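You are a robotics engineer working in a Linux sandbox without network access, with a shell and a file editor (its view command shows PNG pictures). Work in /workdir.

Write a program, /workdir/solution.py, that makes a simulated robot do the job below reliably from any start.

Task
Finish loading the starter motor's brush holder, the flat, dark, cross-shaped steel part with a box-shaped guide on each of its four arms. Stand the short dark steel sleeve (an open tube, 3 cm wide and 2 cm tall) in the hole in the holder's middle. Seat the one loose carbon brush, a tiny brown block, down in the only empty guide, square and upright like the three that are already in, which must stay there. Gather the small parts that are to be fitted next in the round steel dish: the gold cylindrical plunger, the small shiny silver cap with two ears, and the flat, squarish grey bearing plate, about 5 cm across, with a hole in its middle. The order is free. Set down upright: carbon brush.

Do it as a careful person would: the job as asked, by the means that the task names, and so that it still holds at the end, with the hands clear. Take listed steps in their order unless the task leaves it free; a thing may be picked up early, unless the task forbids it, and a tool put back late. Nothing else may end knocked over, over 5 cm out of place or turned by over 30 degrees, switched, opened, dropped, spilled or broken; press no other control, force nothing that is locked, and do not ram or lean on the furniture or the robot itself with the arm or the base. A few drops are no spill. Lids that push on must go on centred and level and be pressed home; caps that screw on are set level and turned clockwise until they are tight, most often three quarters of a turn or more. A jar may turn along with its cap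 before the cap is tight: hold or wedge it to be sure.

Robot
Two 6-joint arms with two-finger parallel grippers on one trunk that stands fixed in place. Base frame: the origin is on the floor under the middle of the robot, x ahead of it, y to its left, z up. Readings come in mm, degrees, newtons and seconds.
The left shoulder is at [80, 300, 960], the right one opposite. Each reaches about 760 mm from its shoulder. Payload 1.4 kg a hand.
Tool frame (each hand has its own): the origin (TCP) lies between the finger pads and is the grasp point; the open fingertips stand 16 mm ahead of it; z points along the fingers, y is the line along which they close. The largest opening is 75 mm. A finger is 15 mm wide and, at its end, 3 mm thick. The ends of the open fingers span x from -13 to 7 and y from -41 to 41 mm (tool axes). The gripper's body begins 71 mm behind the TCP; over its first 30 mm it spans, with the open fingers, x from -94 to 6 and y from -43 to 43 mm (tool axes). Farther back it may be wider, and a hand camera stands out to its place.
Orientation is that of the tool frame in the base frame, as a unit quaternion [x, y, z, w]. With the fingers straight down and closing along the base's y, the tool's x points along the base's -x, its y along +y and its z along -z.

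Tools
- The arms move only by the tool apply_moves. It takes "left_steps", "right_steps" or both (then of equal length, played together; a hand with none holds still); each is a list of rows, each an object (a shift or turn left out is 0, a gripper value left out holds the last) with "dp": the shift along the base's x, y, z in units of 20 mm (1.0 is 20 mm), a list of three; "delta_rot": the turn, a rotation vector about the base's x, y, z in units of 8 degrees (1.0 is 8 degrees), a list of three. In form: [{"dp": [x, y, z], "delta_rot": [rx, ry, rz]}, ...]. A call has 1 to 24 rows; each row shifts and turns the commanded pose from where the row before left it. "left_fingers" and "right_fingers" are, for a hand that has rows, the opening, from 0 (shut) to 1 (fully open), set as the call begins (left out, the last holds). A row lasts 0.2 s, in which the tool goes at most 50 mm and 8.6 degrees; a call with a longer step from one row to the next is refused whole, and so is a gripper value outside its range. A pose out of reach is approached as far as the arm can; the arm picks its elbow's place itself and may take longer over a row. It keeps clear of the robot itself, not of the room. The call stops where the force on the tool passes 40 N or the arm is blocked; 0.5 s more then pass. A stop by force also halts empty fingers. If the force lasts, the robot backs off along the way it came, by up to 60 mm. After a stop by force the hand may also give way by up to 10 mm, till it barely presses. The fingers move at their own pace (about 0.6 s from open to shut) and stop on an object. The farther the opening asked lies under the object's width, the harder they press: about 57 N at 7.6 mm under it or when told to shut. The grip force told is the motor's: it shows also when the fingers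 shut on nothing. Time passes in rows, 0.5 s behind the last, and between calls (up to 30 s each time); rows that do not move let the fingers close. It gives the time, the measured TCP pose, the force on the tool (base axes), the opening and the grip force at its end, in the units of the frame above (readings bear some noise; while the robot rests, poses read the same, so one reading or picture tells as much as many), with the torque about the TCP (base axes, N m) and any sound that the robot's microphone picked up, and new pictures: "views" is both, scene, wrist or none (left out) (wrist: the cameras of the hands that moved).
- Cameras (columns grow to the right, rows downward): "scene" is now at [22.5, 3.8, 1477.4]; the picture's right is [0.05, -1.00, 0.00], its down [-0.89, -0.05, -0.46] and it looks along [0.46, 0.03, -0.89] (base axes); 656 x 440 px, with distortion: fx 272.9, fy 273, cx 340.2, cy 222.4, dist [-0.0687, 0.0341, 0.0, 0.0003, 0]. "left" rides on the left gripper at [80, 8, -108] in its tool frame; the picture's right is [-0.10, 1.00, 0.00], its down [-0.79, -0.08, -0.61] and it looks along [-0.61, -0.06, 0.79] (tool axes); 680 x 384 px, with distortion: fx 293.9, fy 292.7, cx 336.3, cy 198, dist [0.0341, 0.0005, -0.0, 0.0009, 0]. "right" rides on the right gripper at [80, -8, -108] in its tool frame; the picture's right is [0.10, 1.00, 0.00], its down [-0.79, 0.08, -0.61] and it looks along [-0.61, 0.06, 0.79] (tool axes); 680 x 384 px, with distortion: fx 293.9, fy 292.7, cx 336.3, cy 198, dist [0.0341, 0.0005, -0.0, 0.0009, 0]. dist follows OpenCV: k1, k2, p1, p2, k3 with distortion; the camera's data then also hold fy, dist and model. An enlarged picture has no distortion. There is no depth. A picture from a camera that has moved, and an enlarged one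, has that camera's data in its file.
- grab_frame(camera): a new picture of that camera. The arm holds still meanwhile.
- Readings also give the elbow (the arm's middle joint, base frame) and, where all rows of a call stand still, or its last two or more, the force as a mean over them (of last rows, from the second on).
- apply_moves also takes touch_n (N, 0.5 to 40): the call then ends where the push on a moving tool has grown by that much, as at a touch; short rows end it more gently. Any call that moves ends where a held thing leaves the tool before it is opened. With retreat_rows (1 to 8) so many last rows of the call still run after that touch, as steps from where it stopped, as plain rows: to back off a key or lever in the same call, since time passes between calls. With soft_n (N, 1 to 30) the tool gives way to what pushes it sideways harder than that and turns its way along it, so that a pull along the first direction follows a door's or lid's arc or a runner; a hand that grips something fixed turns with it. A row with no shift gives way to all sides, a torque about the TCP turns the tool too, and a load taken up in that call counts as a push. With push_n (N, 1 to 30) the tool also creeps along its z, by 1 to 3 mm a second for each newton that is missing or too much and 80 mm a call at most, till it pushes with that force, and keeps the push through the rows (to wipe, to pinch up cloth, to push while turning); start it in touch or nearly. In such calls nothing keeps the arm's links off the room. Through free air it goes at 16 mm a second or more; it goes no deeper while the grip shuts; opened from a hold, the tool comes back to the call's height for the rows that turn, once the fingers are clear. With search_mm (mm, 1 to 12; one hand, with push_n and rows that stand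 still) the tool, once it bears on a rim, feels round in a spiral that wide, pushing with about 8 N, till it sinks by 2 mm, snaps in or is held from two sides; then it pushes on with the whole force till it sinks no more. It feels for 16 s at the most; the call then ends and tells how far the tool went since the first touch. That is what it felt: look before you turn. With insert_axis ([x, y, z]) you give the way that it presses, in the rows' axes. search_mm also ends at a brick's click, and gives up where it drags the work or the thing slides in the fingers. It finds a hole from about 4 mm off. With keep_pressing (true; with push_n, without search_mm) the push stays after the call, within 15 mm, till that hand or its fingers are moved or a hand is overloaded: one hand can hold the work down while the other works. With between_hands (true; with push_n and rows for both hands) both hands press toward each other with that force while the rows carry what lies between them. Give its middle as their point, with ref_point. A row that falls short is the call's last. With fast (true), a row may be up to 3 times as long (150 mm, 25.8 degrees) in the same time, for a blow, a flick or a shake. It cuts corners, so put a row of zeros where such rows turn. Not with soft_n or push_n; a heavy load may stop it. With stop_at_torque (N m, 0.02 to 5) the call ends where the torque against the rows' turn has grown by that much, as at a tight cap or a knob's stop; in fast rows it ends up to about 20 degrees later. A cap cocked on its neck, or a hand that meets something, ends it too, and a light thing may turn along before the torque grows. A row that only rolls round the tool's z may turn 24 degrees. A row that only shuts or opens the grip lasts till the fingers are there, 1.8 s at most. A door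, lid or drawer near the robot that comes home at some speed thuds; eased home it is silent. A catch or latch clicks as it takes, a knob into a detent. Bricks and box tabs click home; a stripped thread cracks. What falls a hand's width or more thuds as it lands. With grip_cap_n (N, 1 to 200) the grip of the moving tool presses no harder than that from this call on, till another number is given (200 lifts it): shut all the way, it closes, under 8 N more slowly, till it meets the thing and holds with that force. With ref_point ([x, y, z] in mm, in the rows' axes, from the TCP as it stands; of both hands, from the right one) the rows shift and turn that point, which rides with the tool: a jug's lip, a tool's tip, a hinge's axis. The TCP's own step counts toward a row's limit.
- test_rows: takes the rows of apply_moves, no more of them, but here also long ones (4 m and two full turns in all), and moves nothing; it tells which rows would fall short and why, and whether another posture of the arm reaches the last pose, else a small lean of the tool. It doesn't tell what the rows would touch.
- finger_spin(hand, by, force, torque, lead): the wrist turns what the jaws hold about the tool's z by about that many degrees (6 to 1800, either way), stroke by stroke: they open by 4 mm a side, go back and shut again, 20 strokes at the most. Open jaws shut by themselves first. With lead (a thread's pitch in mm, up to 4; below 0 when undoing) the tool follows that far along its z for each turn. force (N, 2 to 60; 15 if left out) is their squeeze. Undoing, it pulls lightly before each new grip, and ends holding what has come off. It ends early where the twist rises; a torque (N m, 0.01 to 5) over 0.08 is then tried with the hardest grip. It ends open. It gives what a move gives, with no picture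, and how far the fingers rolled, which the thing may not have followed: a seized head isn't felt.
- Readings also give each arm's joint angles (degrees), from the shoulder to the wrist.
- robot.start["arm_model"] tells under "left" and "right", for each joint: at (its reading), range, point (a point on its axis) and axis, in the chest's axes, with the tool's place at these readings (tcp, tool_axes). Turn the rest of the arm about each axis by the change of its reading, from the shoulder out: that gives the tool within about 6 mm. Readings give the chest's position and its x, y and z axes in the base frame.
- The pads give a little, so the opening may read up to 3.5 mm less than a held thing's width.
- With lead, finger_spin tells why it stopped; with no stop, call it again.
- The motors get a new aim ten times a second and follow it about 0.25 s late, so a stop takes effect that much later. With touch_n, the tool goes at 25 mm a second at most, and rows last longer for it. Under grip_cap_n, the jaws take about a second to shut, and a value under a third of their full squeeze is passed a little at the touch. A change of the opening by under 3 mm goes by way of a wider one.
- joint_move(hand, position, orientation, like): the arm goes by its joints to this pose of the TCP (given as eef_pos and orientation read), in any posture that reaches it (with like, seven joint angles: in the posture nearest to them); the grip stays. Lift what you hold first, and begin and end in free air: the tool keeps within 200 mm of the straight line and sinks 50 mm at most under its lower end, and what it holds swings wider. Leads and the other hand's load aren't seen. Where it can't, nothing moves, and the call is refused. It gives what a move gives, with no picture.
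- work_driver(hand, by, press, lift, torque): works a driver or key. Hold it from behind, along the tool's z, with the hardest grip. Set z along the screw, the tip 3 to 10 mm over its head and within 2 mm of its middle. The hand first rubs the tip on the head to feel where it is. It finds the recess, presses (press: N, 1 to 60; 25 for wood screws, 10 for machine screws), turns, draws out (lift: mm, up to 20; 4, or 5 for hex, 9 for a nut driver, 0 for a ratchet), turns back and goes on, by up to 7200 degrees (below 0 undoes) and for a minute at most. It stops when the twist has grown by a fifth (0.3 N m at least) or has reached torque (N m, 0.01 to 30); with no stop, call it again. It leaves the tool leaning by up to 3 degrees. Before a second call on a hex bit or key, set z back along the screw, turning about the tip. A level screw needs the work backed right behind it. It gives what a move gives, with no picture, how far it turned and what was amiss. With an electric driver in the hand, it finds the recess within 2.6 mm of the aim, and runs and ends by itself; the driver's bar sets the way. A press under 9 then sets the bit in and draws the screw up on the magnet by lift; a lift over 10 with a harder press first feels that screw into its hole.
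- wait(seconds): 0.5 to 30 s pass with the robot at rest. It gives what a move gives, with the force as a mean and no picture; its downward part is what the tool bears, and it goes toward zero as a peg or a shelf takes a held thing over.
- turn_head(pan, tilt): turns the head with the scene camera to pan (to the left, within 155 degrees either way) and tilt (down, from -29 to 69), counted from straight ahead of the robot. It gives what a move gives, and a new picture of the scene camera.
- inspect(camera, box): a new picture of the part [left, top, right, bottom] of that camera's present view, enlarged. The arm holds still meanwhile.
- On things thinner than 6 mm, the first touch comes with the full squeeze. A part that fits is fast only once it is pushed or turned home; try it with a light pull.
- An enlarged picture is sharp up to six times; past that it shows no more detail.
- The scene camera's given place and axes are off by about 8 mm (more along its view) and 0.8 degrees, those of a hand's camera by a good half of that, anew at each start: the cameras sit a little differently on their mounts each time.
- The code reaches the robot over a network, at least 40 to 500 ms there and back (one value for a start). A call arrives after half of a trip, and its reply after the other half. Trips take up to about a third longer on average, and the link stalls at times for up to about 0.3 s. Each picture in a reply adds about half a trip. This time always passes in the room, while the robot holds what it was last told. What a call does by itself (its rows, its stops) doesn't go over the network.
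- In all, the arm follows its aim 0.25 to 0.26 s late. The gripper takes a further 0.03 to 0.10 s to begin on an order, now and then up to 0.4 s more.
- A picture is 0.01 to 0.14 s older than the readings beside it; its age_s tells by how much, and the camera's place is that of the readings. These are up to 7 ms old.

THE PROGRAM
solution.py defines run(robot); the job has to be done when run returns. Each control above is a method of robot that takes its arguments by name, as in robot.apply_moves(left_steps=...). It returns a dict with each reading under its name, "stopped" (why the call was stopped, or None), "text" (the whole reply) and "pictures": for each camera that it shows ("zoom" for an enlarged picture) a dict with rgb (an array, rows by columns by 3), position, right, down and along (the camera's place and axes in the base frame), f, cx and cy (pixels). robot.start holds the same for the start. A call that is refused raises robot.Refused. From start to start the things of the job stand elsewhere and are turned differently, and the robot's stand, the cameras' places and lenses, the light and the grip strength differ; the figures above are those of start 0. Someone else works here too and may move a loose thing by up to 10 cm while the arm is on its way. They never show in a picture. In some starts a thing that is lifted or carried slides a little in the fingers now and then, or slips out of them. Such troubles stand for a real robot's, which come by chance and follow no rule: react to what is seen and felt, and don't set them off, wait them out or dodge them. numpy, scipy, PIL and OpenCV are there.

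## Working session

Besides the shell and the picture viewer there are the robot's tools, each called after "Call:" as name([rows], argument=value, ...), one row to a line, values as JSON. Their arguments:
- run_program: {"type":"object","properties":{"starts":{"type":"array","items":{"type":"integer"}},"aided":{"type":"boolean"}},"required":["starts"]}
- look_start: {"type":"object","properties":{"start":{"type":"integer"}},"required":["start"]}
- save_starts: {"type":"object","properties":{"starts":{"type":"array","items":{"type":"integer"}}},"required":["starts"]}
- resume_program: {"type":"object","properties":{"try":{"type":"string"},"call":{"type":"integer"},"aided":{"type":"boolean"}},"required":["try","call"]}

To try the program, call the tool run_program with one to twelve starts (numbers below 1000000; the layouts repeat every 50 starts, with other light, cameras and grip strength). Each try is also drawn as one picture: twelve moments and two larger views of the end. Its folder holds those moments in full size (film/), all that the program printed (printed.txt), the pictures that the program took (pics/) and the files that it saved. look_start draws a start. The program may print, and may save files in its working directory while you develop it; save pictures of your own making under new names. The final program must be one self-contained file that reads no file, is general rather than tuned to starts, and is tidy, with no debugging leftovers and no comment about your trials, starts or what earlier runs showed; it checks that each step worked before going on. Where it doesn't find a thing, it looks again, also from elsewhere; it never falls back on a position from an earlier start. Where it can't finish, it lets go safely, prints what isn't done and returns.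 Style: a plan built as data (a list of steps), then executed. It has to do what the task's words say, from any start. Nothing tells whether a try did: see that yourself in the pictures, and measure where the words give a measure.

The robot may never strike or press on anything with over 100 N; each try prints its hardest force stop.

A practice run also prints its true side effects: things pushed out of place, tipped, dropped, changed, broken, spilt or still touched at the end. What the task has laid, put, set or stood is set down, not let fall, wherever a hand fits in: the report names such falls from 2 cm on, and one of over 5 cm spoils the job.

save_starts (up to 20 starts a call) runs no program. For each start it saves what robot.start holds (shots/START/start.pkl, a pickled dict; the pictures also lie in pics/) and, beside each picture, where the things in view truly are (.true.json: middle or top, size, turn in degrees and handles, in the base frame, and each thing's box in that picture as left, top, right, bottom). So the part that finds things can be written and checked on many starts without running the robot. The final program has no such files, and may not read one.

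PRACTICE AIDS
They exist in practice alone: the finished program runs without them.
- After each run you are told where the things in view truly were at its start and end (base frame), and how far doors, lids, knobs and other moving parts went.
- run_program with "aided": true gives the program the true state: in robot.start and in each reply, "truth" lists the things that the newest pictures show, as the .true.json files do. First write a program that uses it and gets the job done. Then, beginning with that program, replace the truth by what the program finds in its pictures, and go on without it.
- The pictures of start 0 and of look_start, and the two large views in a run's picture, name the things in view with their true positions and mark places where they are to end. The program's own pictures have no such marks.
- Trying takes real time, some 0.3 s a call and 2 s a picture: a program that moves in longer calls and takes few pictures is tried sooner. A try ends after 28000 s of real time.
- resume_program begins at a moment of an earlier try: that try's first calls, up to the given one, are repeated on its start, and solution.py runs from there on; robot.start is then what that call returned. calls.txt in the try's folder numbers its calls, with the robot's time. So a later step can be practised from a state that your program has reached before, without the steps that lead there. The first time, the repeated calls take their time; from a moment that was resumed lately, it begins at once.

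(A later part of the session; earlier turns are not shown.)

```bash
cd /workdir && cat src/50_chain.py src/52_hand.py src/60_arm.py
```

```text
# ---------------------------------------------------------------- an arm's geometry

class Chain:
    """An arm's six joints, and an estimate of how its true pose differs from the motors' readings."""
    JOINTS = [0, 1, 3, 4, 5, 6]
    LEAST_ELBOW = 18.0      # an arm near its full stretch follows its commands badly

    def __init__(self, start, side):
        model = start["arm_model"][side]
        chest = pose(start["chest position"], np.array(start["chest axes"]).T)
        self.at, self.limits, points, axes = (np.array(model[key], float)[self.JOINTS]
                                              for key in ("at", "range", "point", "axis"))
        self.limits[2, 0] = self.LEAST_ELBOW
        self.points, self.axes = apply(chest, points), unit(axes @ chest[:3, :3].T)
        self.tool = chest @ pose(model["tcp"], Rotation.from_matrix(np.array(model["tool_axes"]).T).as_matrix())
        square = np.r_[0, self.at[1:4], 90, 0]
        self.at, (self.tool, self.points, self.axes) = square, self.posed(square)
        self.wrist = self.points[5] + self.axes[5] * ((self.points[4] - self.points[5]) @ self.axes[5])
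        self.wrist_frame = Rotation.from_matrix(self.axes[3:].T * (1, 1, -1)).as_matrix()
        # The errors: six joint offsets, a shift of the base and a turn of the hand about the TCP.
        self.error = np.zeros(12)
        self.doubt = np.diag(np.array([1, 1, 1, 2.5, 2, 3.5, 12, 10, 4, 0.6, 0.6, 0.6]) ** 2)
        self.last_fixed = None

    def posed(self, q):
        """The tool's pose, and each joint's point and axis, at the joint angles q."""
        T, points, axes = np.eye(4), np.zeros((6, 3)), np.zeros((6, 3))
        for k in range(6):
            points[k], axes[k] = apply(T, self.points[k]), T[:3, :3] @ self.axes[k]
            R = rot(self.axes[k] * (q[k] - self.at[k]))
            T = T @ pose(self.points[k] - R @ self.points[k], R)
        return T @ self.tool, points, axes

    def forward(self, q):
        return self.posed(q)[0]

    def inverse(self, T):
        """Joint angles for the pose, whatever their limits; None if it is out of reach."""
        move = T @ inv(self.tool)
        out = apply(move, self.wrist) - self.points[0]
        turn = heading(out) - heading(self.wrist - self.points[0])
        M = self.wrist_frame.T @ rot((0, 0, -turn)) @ move[:3, :3] @ self.wrist_frame
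        pitch, swing, roll = np.arctan2(-M[1, 2], M[2, 2]), np.arcsin(M[0, 2]), np.arctan2(M[0, 1], M[0, 0])
        shoulder, elbow, fore, wrist = (np.vstack([self.points[1:4], self.wrist]) - self.points[0]) @ (1j, 0, 1)
        target = rot((0, 0, -turn)) @ out @ (1j, 0, 1)
        upper, lower, span = elbow - shoulder, fore - elbow, target - shoulder - (wrist - fore) * np.exp(1j * pitch)
        cosine = (abs(span) ** 2 - abs(upper) ** 2 - abs(lower) ** 2) / (2 * abs(upper * lower))
        if abs(cosine) > 1:
            return None
        bend = np.arccos(cosine) - np.angle(lower / upper)
        lift = np.angle(span / (upper + lower * np.exp(1j * bend)))
        return self.at + np.r_[turn * np.sign(self.axes[0, 2]), np.degrees([lift, bend, pitch - lift - bend, swing, roll])]

    def true_pose(self, q):
        return shifted(self.forward(q + self.error[:6]), self.error[6:9]) @ pose(R=rot(self.error[9:]))

    def solve(self, T):
        """The readings at which the tool truly stands at T; None if it is out of reach."""
        q = self.inverse(shifted(T, -self.error[6:9]) @ pose(R=rot(-self.error[9:])))
        return None if q is None else q - self.error[:6]

    def room(self, q):
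        """Degrees to the nearest joint limit."""
        return -90.0 if q is None else float(np.minimum(q - self.limits[:, 0], self.limits[:, 1] - q).min())

    def strain(self, tool):
        """Grows as the joints near their limits on coming down to that pose; infinite if the arm doesn't get there."""
        q = self.solve(tool) if apart(tool[:3, 3], self.points[0]) < 700 else None
        if self.room(q) < 3:
            return np.inf
        room = min(self.room(q), self.room(self.solve(shifted(tool, 55 * UP))))
        return np.inf if room < 3 else 2 * np.exp(-room / 6) + np.exp((46 - q[2]) / 7)

    def spread(self, q):
        """The true pose's nudge per unit of each error, and the errors' covariance on coming to q."""
        T, points, axes = self.posed(q + self.error[:6])
        rates = np.vstack([np.radians(np.cross(axes, T[:3, 3] - points)).T, axes.T])
        moved = 0.0 if self.last_fixed is None else np.linalg.norm((q - self.last_fixed)[:5]) / 30
        drift = np.r_[np.full(6, 0.1), np.full(3, 0.4), np.full(3, 0.06)] ** 2 * (0.3 + moved)
        return np.c_[rates, np.eye(6, 3), np.vstack([np.zeros((3, 3)), T[:3, :3]])], self.doubt + np.diag(drift)

    def covariance(self, q):
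        rates, doubt = self.spread(q)
        return rates @ doubt @ rates.T

    def learn(self, q, T, information):
        """Takes in that the tool truly stood at T, with that inverse covariance, at the readings q."""
        before = self.error.copy()
        for _ in range(3):
            rates, doubt = self.spread(q)
            gain = doubt @ rates.T @ np.linalg.solve(information @ rates @ doubt @ rates.T + np.eye(6), information)
            self.error = before + gain @ (gap(T, self.true_pose(q)) + rates @ (self.error - before))
        self.doubt, self.last_fixed = doubt - gain @ rates @ doubt, q

# ---------------------------------------------------------------- the hand, and what it must keep clear of

TIP_CORNERS = np.array([(-5.7, 0, 17.7), (7.3, 0, 17.7)])


def tool_turn(closing, lean):
    """The tool's axes when the fingers close level along that heading and lean away from the camera."""
    return rot((0, 0, closing - 90)) @ rot((0, -lean, 0)) @ np.diag([-1.0, 1, -1])


def pinching(point, closing, lean):
    """The tool's pose with the lowest part of the pads at the point."""
    R = tool_turn(closing, lean)
    middle = R @ (np.clip(1 + 0.19 * lean, -5.7, 7.3), 0, 17.7)
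    return pose(np.asarray(point) - [*middle[:2], (TIP_CORNERS @ R[2]).min()], R)


def finger_shape(opening):
    """The fingers' outlines, in the tool frame."""
    shape = Shape(0.8)
    for s in (-1, 1):
        def at(*corners):
            return [(x, s * (opening / 2 + y), z) for x, y, z in corners]

        for _ in range(3):
            shape.path(at((7, 0.2, 16), (7, 2.6, 16)))
        shape.path(at((7, 3.27, 14), (7, 7.75, -10.8), (7, 13.55, -25)))
        shape.path(at((7, -0.1, 15), (7, 1.36, -20)))
        if opening > 25:
            shape.path(at((6, -0.1, 16), (-4, -0.1, 16), (-26.5, 0.2, -10)))
    return shape


def finger_solids(opening):
    shape = Shape(1.0)
    for s in (-1, 1):
        shape.solid([(x, s * (opening / 2 + y), z) for z, back, thick in ((16, -4, 3), (-45, -57, 18))
                     for x in (back, 7) for y in (0, thick)])
    return shape


def hand_points(opening):
    """Points on the outside of a hand, in the tool frame; away from the tips they stand out by a safe distance."""
    levels = ((17.7, -5.7, 7.3, 3), (9, -13, 7.3, 4.5), (2, -19, 8, 6), (-10, -30, 9, 10), (-25, -50, 12, 18),
              (-45, -76, 14, 32), (-62, -102, 14, 34), (-100, -102, 14, 34))
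    fingers = [(x, s * (opening / 2 + y), z) for z, back, front, thick in levels
               for x in np.linspace(back, front, 4) for y in (0, thick) for s in (-1, 1)]
    camera = [(x, y, z) for x, z in ((68, -112), (92, -98), (108, -118)) for y in (-22, -8, 8, 22)]
    return np.array(fingers + camera)


class Terrain:
    """Heights above the bench of what stands on it, widened by a margin (mm); beyond clear_to stand other things."""
    CORNER, CELL, SHAPE = np.array([0, -700]), 2.0, (500, 700)

    def __init__(self, places, clear_to, margin):
        self.heights = np.zeros(self.SHAPE, np.uint8)
        for kind, T in places.items():
            layer, points = np.zeros_like(self.heights), apply(T, kind.bulk)
            top = kind.height if kind in BASES else points[:, 2].max() - BENCH_Z
            cv2.fillConvexPoly(layer, cv2.convexHull(self.cells(points)), round(top))
            if kind is DISH:
                self.fill(layer, T, 63, DISH_FLOOR_Z)
            self.raise_to(layer)
        self.heights = cv2.dilate(self.heights, disc(round(margin / self.CELL)))
        self.heights[int(clear_to / self.CELL):] = 110

    def fill(self, layer, T, radius, height):
        return cv2.circle(layer, self.cells(T[None, :3, 3])[0].tolist(), round(radius / self.CELL), round(height), -1)

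    def raise_to(self, heights):
        self.heights = np.maximum(self.heights, heights)

    def allow_for(self, kind, T, shift):
        """Makes room for a thing that may stand up to shift mm from T."""
        self.raise_to(self.fill(np.zeros_like(self.heights), T, kind.radius + shift, kind.height))

    def cells(self, points):
        """Columns and rows."""
        cells = np.round((points[:, :2] - self.CORNER) / self.CELL)
        return np.clip(cells, 0, np.array(self.SHAPE) - 1).astype(np.int32)[:, ::-1]

    def clearance(self, points):
        column, row = self.cells(points).T
        return float((points[:, 2] - BENCH_Z - self.heights[row, column]).min())

# ---------------------------------------------------------------- moving an arm

GENTLE_N = 20.0


class Setback(Exception):
    """Something has gone wrong that a fresh start of the step may mend."""


class DeadEnd(Setback):
    """The step can't be done as things now stand."""


class Arm:
    PLAY = np.array([0.25, 0.8, 0.55, 0.3, 0.3, 0.3])       # degrees by which friction holds each joint back
    RUN_UP = 24.0                                           # mm over which a landing gets its joints sliding

    def __init__(self, robot, side):
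        self.robot, self.side = robot, side
        self.chain, self.camera = Chain(robot.start, side), Camera(robot, side)
        self._read(robot.start)
        self.aim = self.q       # where the joints would come to rest without friction
        self.told_mount = self.mount = inv(self.chain.forward(self.q)) @ self.camera.first.told
        self.skew = np.eye(6, 7) / 50       # normal equations for the shift between the camera's data and the readings
        self.home = pose((250, 480 if side == "left" else -480, 1000), tool_turn(90, 10))
        self.calibrated = False

    def _read(self, reply):
        self.reading = pose(reply[self.side + "_eef_pos"], Rotation.from_quat(reply[self.side + "_orientation"]).as_matrix())
        self.q, self.width = np.array(reply[self.side + "_joint angles"])[Chain.JOINTS], reply[self.side + "_gripper_width"]
        self._refine(self.reading)

    def _refine(self, T):
        q = self.chain.inverse(T)
        self.q = self.q if q is None else q

    @property
    def pose(self):
        return self.chain.true_pose(self.q)

    def _call(self, steps, **options):
        rows = [{"dp": (step[:3] / 20).tolist(), "delta_rot": (step[3:] / 8).tolist()} for step in steps]
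        try:
            reply = self.robot.apply_moves(**{self.side + "_steps": rows}, views="none", **options)
        except self.robot.Refused as refusal:
            raise Setback(f"a move was refused: {refusal}") from refusal
        self._read(reply)
        if reply["stopped"]:
            self.aim = self.q
            raise Setback(reply["stopped"])

    def rest(self):
        self._call(np.zeros((6, 6)))

    def set_fingers(self, opening, force=GENTLE_N):
        self._call(np.zeros((6, 6)), grip_cap_n=force, **{self.side + "_fingers": float(np.clip(opening / 75, 0, 1))})

    def go(self, path, heed=1.0):
        """Leads the joints through the path, each commanded ahead by its play, and leaves them slack at its end.

        heed is the share of the miss at the end that later moves make up for."""
        if not len(path):
            return
        aims, passed, way = [self.aim], self.q, np.zeros(6)
        for q in path:
            moves = np.abs(q - passed) > 0.03
            way, passed = np.where(moves, np.sign(q - passed), way), np.where(moves, q, passed)
            aims.append(np.where(way == 0, self.aim, q + way * self.PLAY))
        aims += [aims[-1] - way * self.PLAY] * 2
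        poses, steps = [self.chain.forward(q) for q in aims], []
        for step in map(gap, poses[1:], poses):
            parts = int(max(np.linalg.norm(step[:3]) / 48, np.linalg.norm(step[3:]) / 8.4)) + 1
            steps += [step / parts] * parts
        for end in range((len(steps) - 1) % 24 + 1, len(steps) + 1, 24):
            self._call(steps[max(end - 24, 0):end])
        note("  follow", self.side[0], len(steps), "miss", (self.q - path[-1]) * np.where(way, 1, np.nan), way.astype(int), gap(self.chain.forward(self.q), self.chain.forward(path[-1]))[:3], quiet=True)  #dbg
        self.aim = aims[-1] + heed * (self.q - path[-1]) * np.abs(way)

    def angles(self, T):
        """Joint angles for the pose, drawn in toward the shoulder and kept within what the joints can do."""
        inward = unit((self.chain.points[0] - T[:3, 3]) * (1, 1, 0))
        for by in range(0, 400, 2):
            q = self.chain.solve(shifted(T, by * inward))
            if q is not None and q[2] > 10:
                return np.clip(q, self.chain.limits[:, 0] + 2, self.chain.limits[:, 1] - 2)
        raise Setback("a place is out of reach")

    def paced(self, way, pace):
        """A path through the joint angles of way, at most pace mm a row, that starts and ends gently."""
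        poses = [self.chain.forward(q) for q in way]
        steps = np.array([gap(b, a) for a, b in zip(poses, poses[1:])])
        along = np.r_[0, np.cumsum(np.maximum(np.linalg.norm(steps[:, :3], axis=1), 4.5 * np.linalg.norm(steps[:, 3:], axis=1)))]
        if along[-1] < 1:
            return []
        marks = [0.0]
        while marks[-1] < along[-1] / 2:
            marks.append(marks[-1] + min(pace, 3 + 0.7 * marks[-1]))
        marks = np.array(marks) * along[-1] / 2 / marks[-1]
        marks = np.r_[marks[1:], along[-1] - marks[-2::-1]]
        return list(np.array([np.interp(marks, along, column) for column in np.transpose(way)]).T)

    def upward(self, by):
        """A path straight up."""
        here = self.pose
        way = [self.angles(shifted(here, z * UP)) for z in np.linspace(0, by, 2 + int(by / 15))[1:]]
        return self.paced([self.q] + way, 20) if by > 1 else []

    def rise(self, by):
        self.go(self.upward(by))

    def travel(self, goal, terrain, points, headroom):
        """Takes the tool to the goal or above it, with the points (tool frame) headroom mm over the terrain."""
        here, start, end = self.pose, self.q, self.angles(goal)
        length = max(np.linalg.norm(goal[:3, 3] - here[:3, 3]), 2.5 * np.abs(end - start).max(), 1.0)
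        shares = np.linspace(0, 1, 3 + int(length / 10))
        swung = [self.chain.true_pose(start + share * (end - start)) for share in shares]
        direct = [nudged(here, share * gap(goal, here)) for share in shares]
        for straight, level in ((1, 1), (0.5, 1), (1, 0), (0.7, 0), (0.35, 0), (0, 0)):
            poses = [nudged(T, gap(D, T) * (straight, straight, 1, level, level, level)) for T, D in zip(swung, direct)]
            lifts = np.array([max(headroom - terrain.clearance(apply(T, points)), 0) for T in poses])
            lifts = (lifts - 0.6 * length * np.abs(shares - shares[:, None])).max(1)
            poses = [shifted(T, lift * UP) for T, lift in zip(poses, lifts)]
            way = [self.chain.solve(T) for T in poses]
            if all(q is not None and q[2] > min(start[2], end[2], 48) - 6 for q in way):
                if not level or (min(map(self.chain.room, way)) > 0 and np.abs(np.diff(way, axis=0)).max() < 12):
                    break
        self.go(self.upward(lifts[0]) + self.paced([self.angles(T) for T in poses], 30))

    def land(self, goal, heed=1.0):
        """Comes straight down on the goal, always in the same way, so that friction leaves the same miss."""
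        height = max(self.pose[2, 3] - goal[2, 3], self.RUN_UP)
        path = self.upward(goal[2, 3] + height - self.pose[2, 3])
        descent = np.array([self.angles(shifted(goal, z * UP)) for z in np.arange(0, height + 2, 4)[::-1]])
        idle = np.abs(descent[-6] - descent[-1]) < 0.4
        descent[:, idle] = descent[-1, idle]
        path += self.paced([path[-1] if path else self.q, descent[0] - 0.7 * idle], 15)
        self.go(path + [descent[0] - 0.35 * idle, *descent, descent[-1], descent[-1]], heed)

    def press_down(self, goal):
        """Goes on down to the goal from where a landing has left it, without a run-up."""
        depth = self.pose[2, 3] - goal[2, 3]
        if depth > 2.5:
            path = [self.angles(shifted(goal, z * UP)) for z in np.linspace(depth, 0, 2 + int(depth / 3))[1:]]
            self.go(path + path[-1:] * 2, 0)

    def settle_on(self, goal, hover, press, near, tries):
        """Lands on the goal, or press mm below it, till the miss is near enough (mm across, mm up or down).

        Landings in free air, hover mm higher, teach it the friction's share. Tells whether it got there."""
        for attempt in range(1, tries + 1):
            heed = max(1 / attempt, 0.35)
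            if press or attempt == 1:
                self.land(shifted(goal, hover * UP), heed)
            self.land(shifted(goal, -press * UP), 0 if press else min(heed, 0.5))
            miss = gap(self.pose, goal)
            note("  settle miss", miss)  #dbg
            if np.hypot(*miss[:2]) < near[0] and -press - near[1] < miss[2] < near[1]:
                return True
        return False

    def _placed(self, view):
        """The view with its true pose. Its data also show how the arm has crept since the last reading."""
        told = view.told @ inv(self.told_mount)
        rates = np.c_[np.eye(3), told[:3, :3]]
        self.skew += rates.T @ np.c_[rates, gap(told, self.reading)[:3]]
        self._refine(shifted(told, -rates @ np.linalg.solve(self.skew[:, :6], self.skew[:, 6])))
        view.T = self.pose @ self.mount
        return view

    def frame(self):
        return self._placed(self.camera.frame())

    def close_up(self, centre, span):
        return self._placed(self.camera.zoom(self.pose @ self.mount, centre, span))

    def fingers(self):
        """The fingers, as something that hides other things."""
        return finger_solids(self.width), self.pose

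    def find_fingertips(self):
        """Corrects the camera's place on the hand from where it sees the fingers. Tells how well they fitted."""
        tips, T = np.array([7.0, 0, 10]), np.eye(4)
        ray = unit(tips - self.told_mount[:3, 3])
        across = unit(np.cross(ray, (0, 1, 0)))
        axes = np.array([across, np.cross(ray, across), ray]).T
        sideways = [(a, b, 0) for a in range(-12, 13, 3) for b in range(-12, 13, 3)]
        lengthwise = [(0, 0, c) for c in range(-21, 22, 3)]
        scores = []
        for opening, span, offsets, slack in ((22, 38, sideways, (6, 6, 0.5)), (75, 66, lengthwise, (1, 1, 6))):
            self.set_fingers(opening)
            view, shape = self.camera.zoom(self.told_mount, apply(T, tips), span), finger_shape(self.width)
            view.T = self.told_mount
            fit = best_fit(view, shape, [shifted(T, axes @ offset) for offset in offsets], slack + (0.01,) * 3,
                           (2, 1.4, 1, 0.7, 0.5), axes=axes)
            show(view, "fingers", (shape, fit.T))  #dbg
            T = fit.T
            axes[:, 2] = unit(apply(T, tips) - view.eye)
            scores.append(fit.score)
        self.mount = inv(T) @ self.told_mount
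        note("fingertips", self.side, T[:3, 3], np.array(scores))  #dbg
        return min(scores)
```

```bash
cd /workdir && cat src/70_shop.py src/75_route.py
```

```text
# ---------------------------------------------------------------- what is known of the bench

LIKELY, CERTAIN = 0.5, 0.66     # shares of a thing's usual score that bear it out where it is expected, and anywhere


class Workshop:
    """The arms, the head, and where the things stand."""
    TILES = [(x, y) for x, row in ((390, (-375, -125, 125, 375)), (590, (-400, -133, 133, 400))) for y in row]
    SEEN, SURE = 0.25, 0.32     # scores in the head's pictures that bear out a thing, and one that isn't expected there

    def __init__(self, robot):
        self.robot = robot
        self.arms = [Arm(robot, side) for side in ("left", "right")]
        self.head, self.head_pose, self.head_error = Camera(robot, "scene"), None, np.eye(4)
        self.map, self.clear_to = None, 0.0
        self.places = {}        # the pose of each thing when it was last seen
        self.inside = {}        # the base that a thing lies in
        self.missing = {}       # for each thing that may be anywhere, the spot to look at first
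        self.upset = set()      # the things that may have fallen over
        self.strays = []        # where the head saw something on the clear bench that it couldn't name
        self.stale = True       # whether the whole bench has to be looked over anew

    def known(self, without=None):
        return {kind: T for kind, T in self.places.items() if kind is not without and kind not in self.missing}

    def terrain(self, margin, without=None):
        return Terrain(self.known(without), self.clear_to or 1000, margin)

    def base_at(self, kind, point):
        """The base that a thing of that kind lies in or on, if its middle is over the point."""
        bases = [base for base in BASES if base in self.known() and KINDS.index(base) < KINDS.index(kind)]
        return next((base for base in bases if apart(point, self.places[base][:3, 3]) < 0.85 * base.radius), None)

    def floor_at(self, kind, point):
        """The point, at the height at which the thing would rest there."""
        rises = {None: 0, DISH: DISH_FLOOR_Z, HOLDER: {BRUSH: GUIDE_FLOOR_Z, SLEEVE: 0}.get(kind, RIM_Z)}
        return np.array([*point[:2], BENCH_Z + rises[self.base_at(kind, point)]])

    def put(self, kind, T):
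        """Notes where the thing is; what lies in it has moved with it."""
        for other, base in self.inside.items():
            if base is kind:
                self.places[other] = T @ inv(self.places[kind]) @ self.places[other]
        self.places[kind], self.inside[kind] = T, self.base_at(kind, kind.middle(T))
        self.missing.pop(kind, None)
        self.clear_to = max(self.clear_to, apply(T, kind.bulk)[:, 0].max() + 25)

    def lose(self, kind):
        self.missing[kind], self.inside[kind] = kind.middle(self.places[kind]), None
        self.upset.add(kind)

    def move_empty(self, arm, goal):
        """Takes an empty hand to the goal or above it, high enough to pass the dish wherever that may be."""
        terrain = self.terrain(20)
        terrain.raise_to(DISH.height)
        arm.travel(goal, terrain, hand_points(arm.width), 14 if self.places else 80)

    def park(self, but=None):
        """Takes the arms out of the way, and out of the head's view of the bench."""
        for arm in self.arms:
            if arm is not but and np.linalg.norm(gap(arm.pose, arm.home)) > 40:
                self.move_empty(arm, arm.home)

    def make_sure_of(self, *kinds):
        if self.stale:
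            self.survey()
        for kind in kinds:
            if kind in self.missing:
                self.find(kind)

    # ---- with the head

    def head_view(self, centre, span=280):
        view = self.head.zoom(self.head_pose @ self.head_error, [*centre[:2], BENCH_Z], span)
        view.T = view.told @ self.head_error
        return view

    def survey(self):
        """Looks over the whole bench for all the things; the first time, it also maps the bench."""
        self.park()
        first = self.map is None
        if first:
            self.head_pose = View(self.robot.turn_head(pan=0, tilt=55)["pictures"]["scene"]).told
        views = [self.head_view(centre) for centre in self.TILES]
        if first:
            self.level_head(views)
            for view in views:
                view.T = view.told @ self.head_error
            self.map = BenchMap(views)
        marks = self.map.marks(views) & ~self.map.stains
        for kind in KINDS:
            if self.spot(kind, views, marks):
                shadow = self.map.shadow(apply(self.places[kind], kind.bulk), views[0].eye)
                marks[shadow > 0] = 0
                self.map.clear = np.uint8(binary_fill_holes(self.map.clear | shadow))
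        if first and not self.missing:
            self.map.stains = cv2.dilate(marks, disc(2))
        self.strays = [centre for centre, _ in self.map.blobs(marks & self.map.clear)]
        note("strays", *self.strays)  #dbg
        self.stale = False

    def windows(self, views, blobs):
        """Each blob with the tile that shows it best."""
        return [(min(zip(views, self.TILES), key=lambda tile: apart(centre, tile[1]))[0], centre, reach) for centre, reach in blobs]

    def level_head(self, views):
        """Corrects the head camera's height and tilt by the holder, which is flat and of known size."""
        rough = BenchMap(views)
        fit, _ = recognise(HOLDER, self.windows(views, rough.blobs(rough.marks(views) & rough.fringed)),
                           HOLDER.rests(HOLDER.lies), count=2)
        if fit.score > self.SEEN:
            view = self.head_view(fit.p, 200)
            fit = fit_shape(view, HOLDER.shape, fit.T, (20, 20, 15, 1, 1, 5), (1.5, 1, 1, 1, 0.7, 0.7, 0.7, 0.7))
            righting = pose(view.eye, rot(np.degrees(np.cross(fit.T[:3, 2], UP)))) @ pose(-view.eye)
            righting[2, 3] += BENCH_Z - apply(righting, fit.p)[2]
            self.head_error = inv(view.told) @ righting @ view.T
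            note("head", fit.score, gap(view.told @ self.head_error, view.told))  #dbg

    def vacant(self, kind, T, base):
        """Whether the thing can lie at T, in that base or on the bare bench, without being one of the larger things."""
        middle = kind.middle(T)
        taken = [(other, at) for other, at in self.known(without=base).items() if KINDS.index(other) < KINDS.index(kind)]
        if kind is BRUSH:
            taken += [(BRUSH, self.places[HOLDER] @ spin(a) @ GUIDE) for a in (90, 180, 270)]
        return self.base_at(kind, middle) is base and not any(other.covers(at, middle) for other, at in taken)

    def facing(self, kind):
        return heading(kind.footing(self.places[kind])[:3, 0]) if kind in self.places else 0.0

    def spot(self, kind, views, marks):
        """Looks for the thing among the marks on the bench, and tells whether it is there.

        What stands close to the bench's edge or its clutter counts only for a thing that hasn't been seen yet."""
        for area in (self.map.clear, self.map.fringed)[:1 if kind in self.places else 2]:
            blobs = self.map.blobs(marks & area)
            if kind is DISH:
                blobs = [(np.array([x, y, BENCH_Z]), 140) for x, y in self.TILES]
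            fit, view = recognise(kind, self.windows(views, blobs), kind.rests(kind.lies[:1], self.facing(kind)),
                                  count=6 if kind is BRUSH else 2, allowed=lambda T: self.vacant(kind, T, None))
            note("spot", kind.name, round(fit.score, 2), fit.p, round(fit.yaw), lie_no(kind, fit.T), versus(self, kind, fit.T))  #dbg
            if fit.score > self.SEEN:
                break
        if self.inside.get(kind) is None and fit.score > self.SEEN:
            self.put(kind, self.oriented(kind, view, fit.T))
            return True
        if self.inside.get(kind) is None or fit.score > self.SURE:
            self.places.setdefault(kind, fit.T if fit.score else on_bench(*self.TILES[1]))
            self.lose(kind)
        return False

    def oriented(self, kind, view, T):
        """The pose with the holder's x toward its empty guide, or a dish's x away from the nearer arm."""
        if kind is HOLDER and self.inside.get(BRUSH) is not HOLDER:
            return min((T @ spin(a) for a in (0, 90, 180, 270)),
                       key=lambda T: max(BRUSH.tint(view, T @ GUIDE @ spin(a)) for a in (0, 90, 180, 270)))
        if kind is DISH and DISH not in self.inside.values():
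            return on_bench(*T[:2, 3], heading(min((T[:3, 3] - arm.chain.points[0] for arm in self.arms), key=np.linalg.norm)))
        return T

    # ---- with a hand's camera

    def ready(self, arm):
        """Clears the bench for this arm. The first time, it finds the camera's place on the hand and the arm's errors."""
        self.park(but=arm)
        if not arm.calibrated:
            x, side = np.clip(self.places[HOLDER][0, 3] - 90, 370, 490), np.sign(arm.home[1, 3])
            for y, closing in ((330, 90), (170, 90 + 40 * side)):
                self.move_empty(arm, pose((x, y * side, BENCH_Z + 85), tool_turn(closing, 0)))
                arm.calibrated = arm.calibrated or arm.find_fingertips() > 0.35
                self.take_bearings(arm)

    def take_bearings(self, arm):
        """Learns where the hand truly is from the bench's pattern."""
        view = arm.frame()
        mask = np.zeros(view.size[::-1], np.uint8)
        mask[6:-6, 8:-8] = 1
        hand = hand_points(arm.width)
        covered = [apply(arm.pose, hand[hand[:, 0] < 20])]
        covered += [apply(T, kind.bulk * (1.1, 1.1, 1)) for kind, T in self.places.items()]
        for points in covered:
            points = points[apply(inv(view.T), points)[:, 2] > 10]
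            if len(points) > 2:
                cv2.fillConvexPoly(mask, cv2.convexHull(np.clip(view.project(points), -5e3, 5e3).astype(np.int32)), 0)
        T = arm.pose
        found = self.map.locate(view, mask, T[:3, 3], arm.chain.covariance(arm.q))
        if found is not None:
            arm.chain.learn(arm.q, nudged(T, found[0]), found[1])
        note("  bearings", arm.side[0], *((gap(arm.pose, T), np.round(self.map.stats)) if found else ("FAILED",)))  #dbg

    def hiding(self, arm, kind):
        """What may hide the thing from that hand's camera."""
        return [arm.fingers()] + [(other.shape, T) for other, T in self.known(without=kind).items()
                                  if apart(T[:3, 3], arm.pose[:3, 3]) < other.radius + 120]

    def close_look(self, arm, kind, T, reach, slack=(1.0, 0.3), cant=0.0):
        """Fits the thing in a close-up, within reach mm of T; with a cant, also leaning by so much under its top."""
        view, footing, others = arm.close_up(kind.middle(T), 1.7 * (kind.radius + reach)), kind.footing(T), self.hiding(arm, kind)
        lies = kind.lies if kind in self.upset else kind.lies[:1]
        rests = [shifted(T, -footing[:3, 3]), *kind.rests(lies, heading(footing[:3, 0]))]
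        fit, _ = recognise(kind, [(view, footing[:3, 3], reach)], rests, slack, others, 4 * len(lies))
        if cant and fit.score:
            starts = [turned(fit.T, apply(fit.T, kind.height * UP), by) for by in (0 * UP, *circle(cant, 0, 8))]
            fit = best_fit(view, kind.shape, starts, (2, 2, 1.5, 4, 4, 8), (0.9, 0.7, 0.5, 0.4), others)
        note("  sight", kind.name, round(fit.score, 2), round(fit.shown), gap(fit.T, T), lie_no(kind, fit.T), versus(self, kind, fit.T))  #dbg
        show(view, kind.name, (kind.shape, fit.T if fit.score else T, others))  #dbg
        return fit

    def sight(self, arm, kind, reach, slack=(1.0, 0.3), cant=0.0, least=LIKELY):
        """Finds just where the thing is, within reach mm of where it should be."""
        fit = self.close_look(arm, kind, self.places[kind], reach, slack, cant)
        if fit.score < least * kind.clarity:
            self.lose(kind)
            raise Setback(f"the {kind.name} is not where it should be")
        self.put(kind, fit.T)

    def look_down_on(self, spot):
        """Brings the camera of a hand as straight above the spot as may be. Gives that arm, or None."""
        terrain, hand, best = self.terrain(20), hand_points(75), (np.inf, None, None)
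        for arm, closing, lean, distance in product(self.arms, range(0, 360, 30), (-20, -5, 5, 15, 25, 35), (215, 320)):
            R = tool_turn(closing, lean)
            ray = rot((0, 16, 0)) @ arm.mount[:3, 2]        # passes over the fingertips
            T = pose(spot - R @ (arm.mount[:3, 3] + distance * ray), R)
            cost = arm.chain.strain(T) + lean / 12 + distance / 200
            if cost < best[0] and terrain.clearance(apply(T, hand)) > 14:
                best = cost, arm, T
        _, arm, T = best
        if arm is not None:
            self.ready(arm)
            arm.set_fingers(75)
            self.move_empty(arm, T)
            self.take_bearings(arm)
        return arm

    def find(self, kind):
        """Searches with the hands' cameras: where the head saw something, and where the head can't see well."""
        last, dish = kind.middle(self.places[kind]), self.places[DISH][:3, 3]
        spots = [*sorted(self.strays, key=lambda p: apart(p, last))[:4], self.missing[kind], dish, self.places[HOLDER][:3, 3],
                 dish + 90 * unit(dish * (1, 1, 0))]
        searched = []
        for spot in (self.floor_at(kind, p) for p in spots):
            if any(apart(spot, p) < 20 and spot[2] == p[2] for p in searched):
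                continue
            searched.append(spot)
            arm = self.look_down_on(spot)
            if arm is None:
                continue
            view, base = arm.close_up(spot, 110 + 2 * kind.radius), self.base_at(kind, spot)
            windows = [(view, spot + (dx, dy, 0), 28) for dx, dy in product((-26, 26), repeat=2)]
            best, slack = Fit(np.eye(4), 0.0, 0.0), None
            for cant in (0, 24)[:1 if kind in BASES else 2]:
                doubt = (2 + cant / 12, 1 + cant / 3)
                fit, _ = recognise(kind, windows, kind.rests(kind.lies, self.facing(kind), cant), doubt, self.hiding(arm, kind),
                                   3 * len(kind.lies), lambda T: self.vacant(kind, T, base))
                note(" search", kind.name, spot, cant, round(fit.score, 2), fit.p, lie_no(kind, fit.T), versus(self, kind, fit.T))  #dbg
                show(view, f"search {cant} " + kind.name, (kind.shape, fit.T))  #dbg
                if fit.score > best.score + 0.1:
                    best, slack = fit, doubt
            if best.score > 0.8 * LIKELY * kind.clarity:
                fit = self.close_look(arm, kind, best.T, 6, slack)
                if fit.score > CERTAIN * kind.clarity:
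                    self.put(kind, self.oriented(kind, view, fit.T))
                    return
        raise DeadEnd(f"the {kind.name} is not to be found")

# ---------------------------------------------------------------- choosing how to hold a thing and where to put it

PICK_SPARE, RELEASE_SPARE = 14.0, 7.0       # mm by which the fingers stand open round a thing
LEANS = (-35, -30, -20, -10, 0, 10, 20, 30, 37, 42, 46, 49)


@dataclass
class Grasp:
    arm: Arm
    tool: np.ndarray        # the tool's pose in the thing's frame
    width: float
    cost: float


@dataclass
class Seat:
    """A pose for a thing, in the frame of its base (None for the bench)."""
    base: Kind
    offset: np.ndarray
    cost: float = 0.0

    def place(self, places):
        return self.offset if self.base is None else places[self.base] @ self.offset


def over_rim(tool, holder):
    """The tool's pose, raised till the fingertips stay above the holder's guides."""
    return shifted(tool, max(holder[2, 3] + RIM_Z - apply(tool, TIP_CORNERS)[:, 2].min(), 0) * UP)


class Router:
    """Finds the grasp and the seat that suit the arms best."""

    def __init__(self, shop, kind):
        self.shop, self.kind, self.T = shop, kind, shop.places[kind]
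        self.terrain, self.lie = shop.terrain(4, without=kind), kind.lie(self.T)
        self.hand = cache(hand_points)

    def grasps(self, lie, stride=1):
        to_thing = inv(self.kind.resting(lie))
        return [Grasp(arm, to_thing @ pinching(point, closing, lean), width, ((lean - self.kind.lean) / 45) ** 2)
                for arm in self.shop.arms for point, closing, width in lie.pinches[::stride] for lean in LEANS]

    def strain(self, grasp, tool, spare):
        strain = grasp.arm.chain.strain(tool)
        if strain < np.inf and self.terrain.clearance(apply(tool, self.hand(grasp.width + spare))) < -2.5:
            return np.inf
        return strain

    def picking(self, grasp, T):
        tool = T @ grasp.tool
        cost = self.strain(grasp, tool, PICK_SPARE)
        if cost < np.inf:
            sight_line = np.linspace(self.kind.middle(T), apply(tool, grasp.arm.mount[:3, 3]) + 40 * UP, 12)[2:]
            cost += 1.5 * (self.terrain.clearance(sight_line) < 0)
        return cost

    def placing(self, grasp, seat):
        T = seat.place(self.shop.places)
        tool, cost = T @ grasp.tool, seat.cost
        if seat.base is HOLDER:
            tool = over_rim(tool, self.shop.places[HOLDER])
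            along, across = tool[:3, 1] @ self.shop.places[HOLDER][:3, :2]
            # Fingers hold the brush across its guide, where the fit is tight, and the sleeve between the guides.
            cost += 2 * abs(along) if self.kind is BRUSH else 1.5 * (along ** 2 - across ** 2) ** 2
        return cost + self.strain(grasp, tool, RELEASE_SPARE)

    def best_pair(self, priced, seats, turning=0.6):
        """The least cost, and its grasp and seat, from (cost, grasp) pairs; turning is the cost of a half turn."""
        fees = [turning * (np.linalg.norm(gap(seat.place(self.shop.places), self.T)[3:]) / 180) ** 2 for seat in seats]
        pairs = [(price + fee, grasp, seat) for price, grasp in priced for fee, seat in zip(fees, seats)]
        best = np.inf, None, None
        for price, grasp, seat in sorted(pairs, key=lambda pair: pair[0] + pair[2].cost):
            if price + seat.cost >= best[0] - 0.1:
                break
            cost = price + self.placing(grasp, seat)
            if cost < best[0]:
                best = cost, grasp, seat
        return best

    def route(self, seats, tried):
        """A grasp and one of the seats; or a seat on the bench, if it is better to take the thing anew from there.

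        Grasps like the tried ones count as worse."""
        picks = []
        for grasp in self.grasps(self.lie):
            detour = np.linalg.norm(gap(self.T @ grasp.tool, grasp.arm.pose)[3:]) / 100
            alike = [other.arm is grasp.arm and np.linalg.norm(gap(other.tool, grasp.tool)[3:]) < 16 for other in tried]
            picks.append((grasp.cost + self.picking(grasp, self.T) + 0.3 * min(detour, 1) + 0.4 * sum(alike), grasp))
        picks = sorted((pick for pick in picks if pick[0] < np.inf), key=lambda pick: pick[0])
        if not picks:
            raise DeadEnd(f"no hand gets at the {self.kind.name}")
        if self.lie.tip and any(seat.base is HOLDER for seat in seats):
            best = self.righting(picks)
        else:
            best = self.best_pair(picks, seats)
            if best[0] > 2.4:
                best = min(best, self.relay(picks, seats), key=lambda route: route[0])
        if best[0] == np.inf:
            raise DeadEnd(f"no hand gets the {self.kind.name} to its place")
        note("route", self.kind.name, round(best[0], 2), best[1].arm.side, "lean", round(np.degrees(np.arcsin(-(self.T @ best[1].tool)[2, 0]))), "closing", round(heading((self.T @ best[1].tool)[:3, 1])), best[2].base and best[2].base.name, best[2].offset[:3, 3], round(heading(best[2].offset[:3, 0])))  #dbg
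        return best[1:]

    def relay(self, picks, seats):
        """The best way to a seat on the bench, with the cost of the way on from there."""
        seconds = self.grasps(self.lie, 6 if len(self.lie.pinches) > 4 else 1)
        seconds = sorted(((self.best_pair([(grasp.cost, grasp)], seats, 0)[0], grasp) for grasp in seconds), key=lambda s: s[0])
        firsts = [(price - grasp.cost, grasp) for price, grasp in picks[:4] + picks[4::max(len(picks) // 6, 1)]]
        best = np.inf, None, None
        for seat in self.bench_seats(self.kind.resting(self.lie)):
            onward = 1.2 + min(price + self.picking(grasp, seat.offset) for price, grasp in seconds[:5])
            if onward + seat.cost < best[0]:
                cost, grasp, _ = self.best_pair(firsts, [seat])
                if onward + cost < best[0]:
                    best = onward + cost, grasp, seat
        return best

    def righting(self, picks):
        """The best way to a seat on the bench from which a thing that has fallen over tips upright."""
        rests = {tilt: self.kind.grounded(rot((0, tilt - self.lie.tip, 0)) @ self.lie.turn) for tilt in (10, 25)}
        return self.best_pair(picks, [replace(seat, cost=seat.cost + tilt / 30)
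                                      for tilt, rest in rests.items() for seat in self.bench_seats(rest)[:240]])

    def bench_seats(self, rest):
        """Free places among the things for this one to rest so, the nearest first."""
        here, terrain = self.T[:2, 3], self.shop.terrain(self.kind.radius + 22, without=self.kind)
        for base in set(BASES) & set(self.shop.missing):
            terrain.allow_for(base, self.shop.places[base], 120)
        free = [p for p in product(range(320, 620, 35), range(-400, 401, 35))
                if terrain.clearance(np.array([(*p, BENCH_Z)])) >= 0
                and self.shop.map.is_clear(apply(on_bench(*p), circle(self.kind.radius + 30, 0))).all()]
        return [Seat(None, on_bench(*p, yaw) @ rest, apart(p, here) / 600)
                for p in sorted(free, key=lambda p: apart(p, here)) for yaw in range(0, 360, 30)]
```

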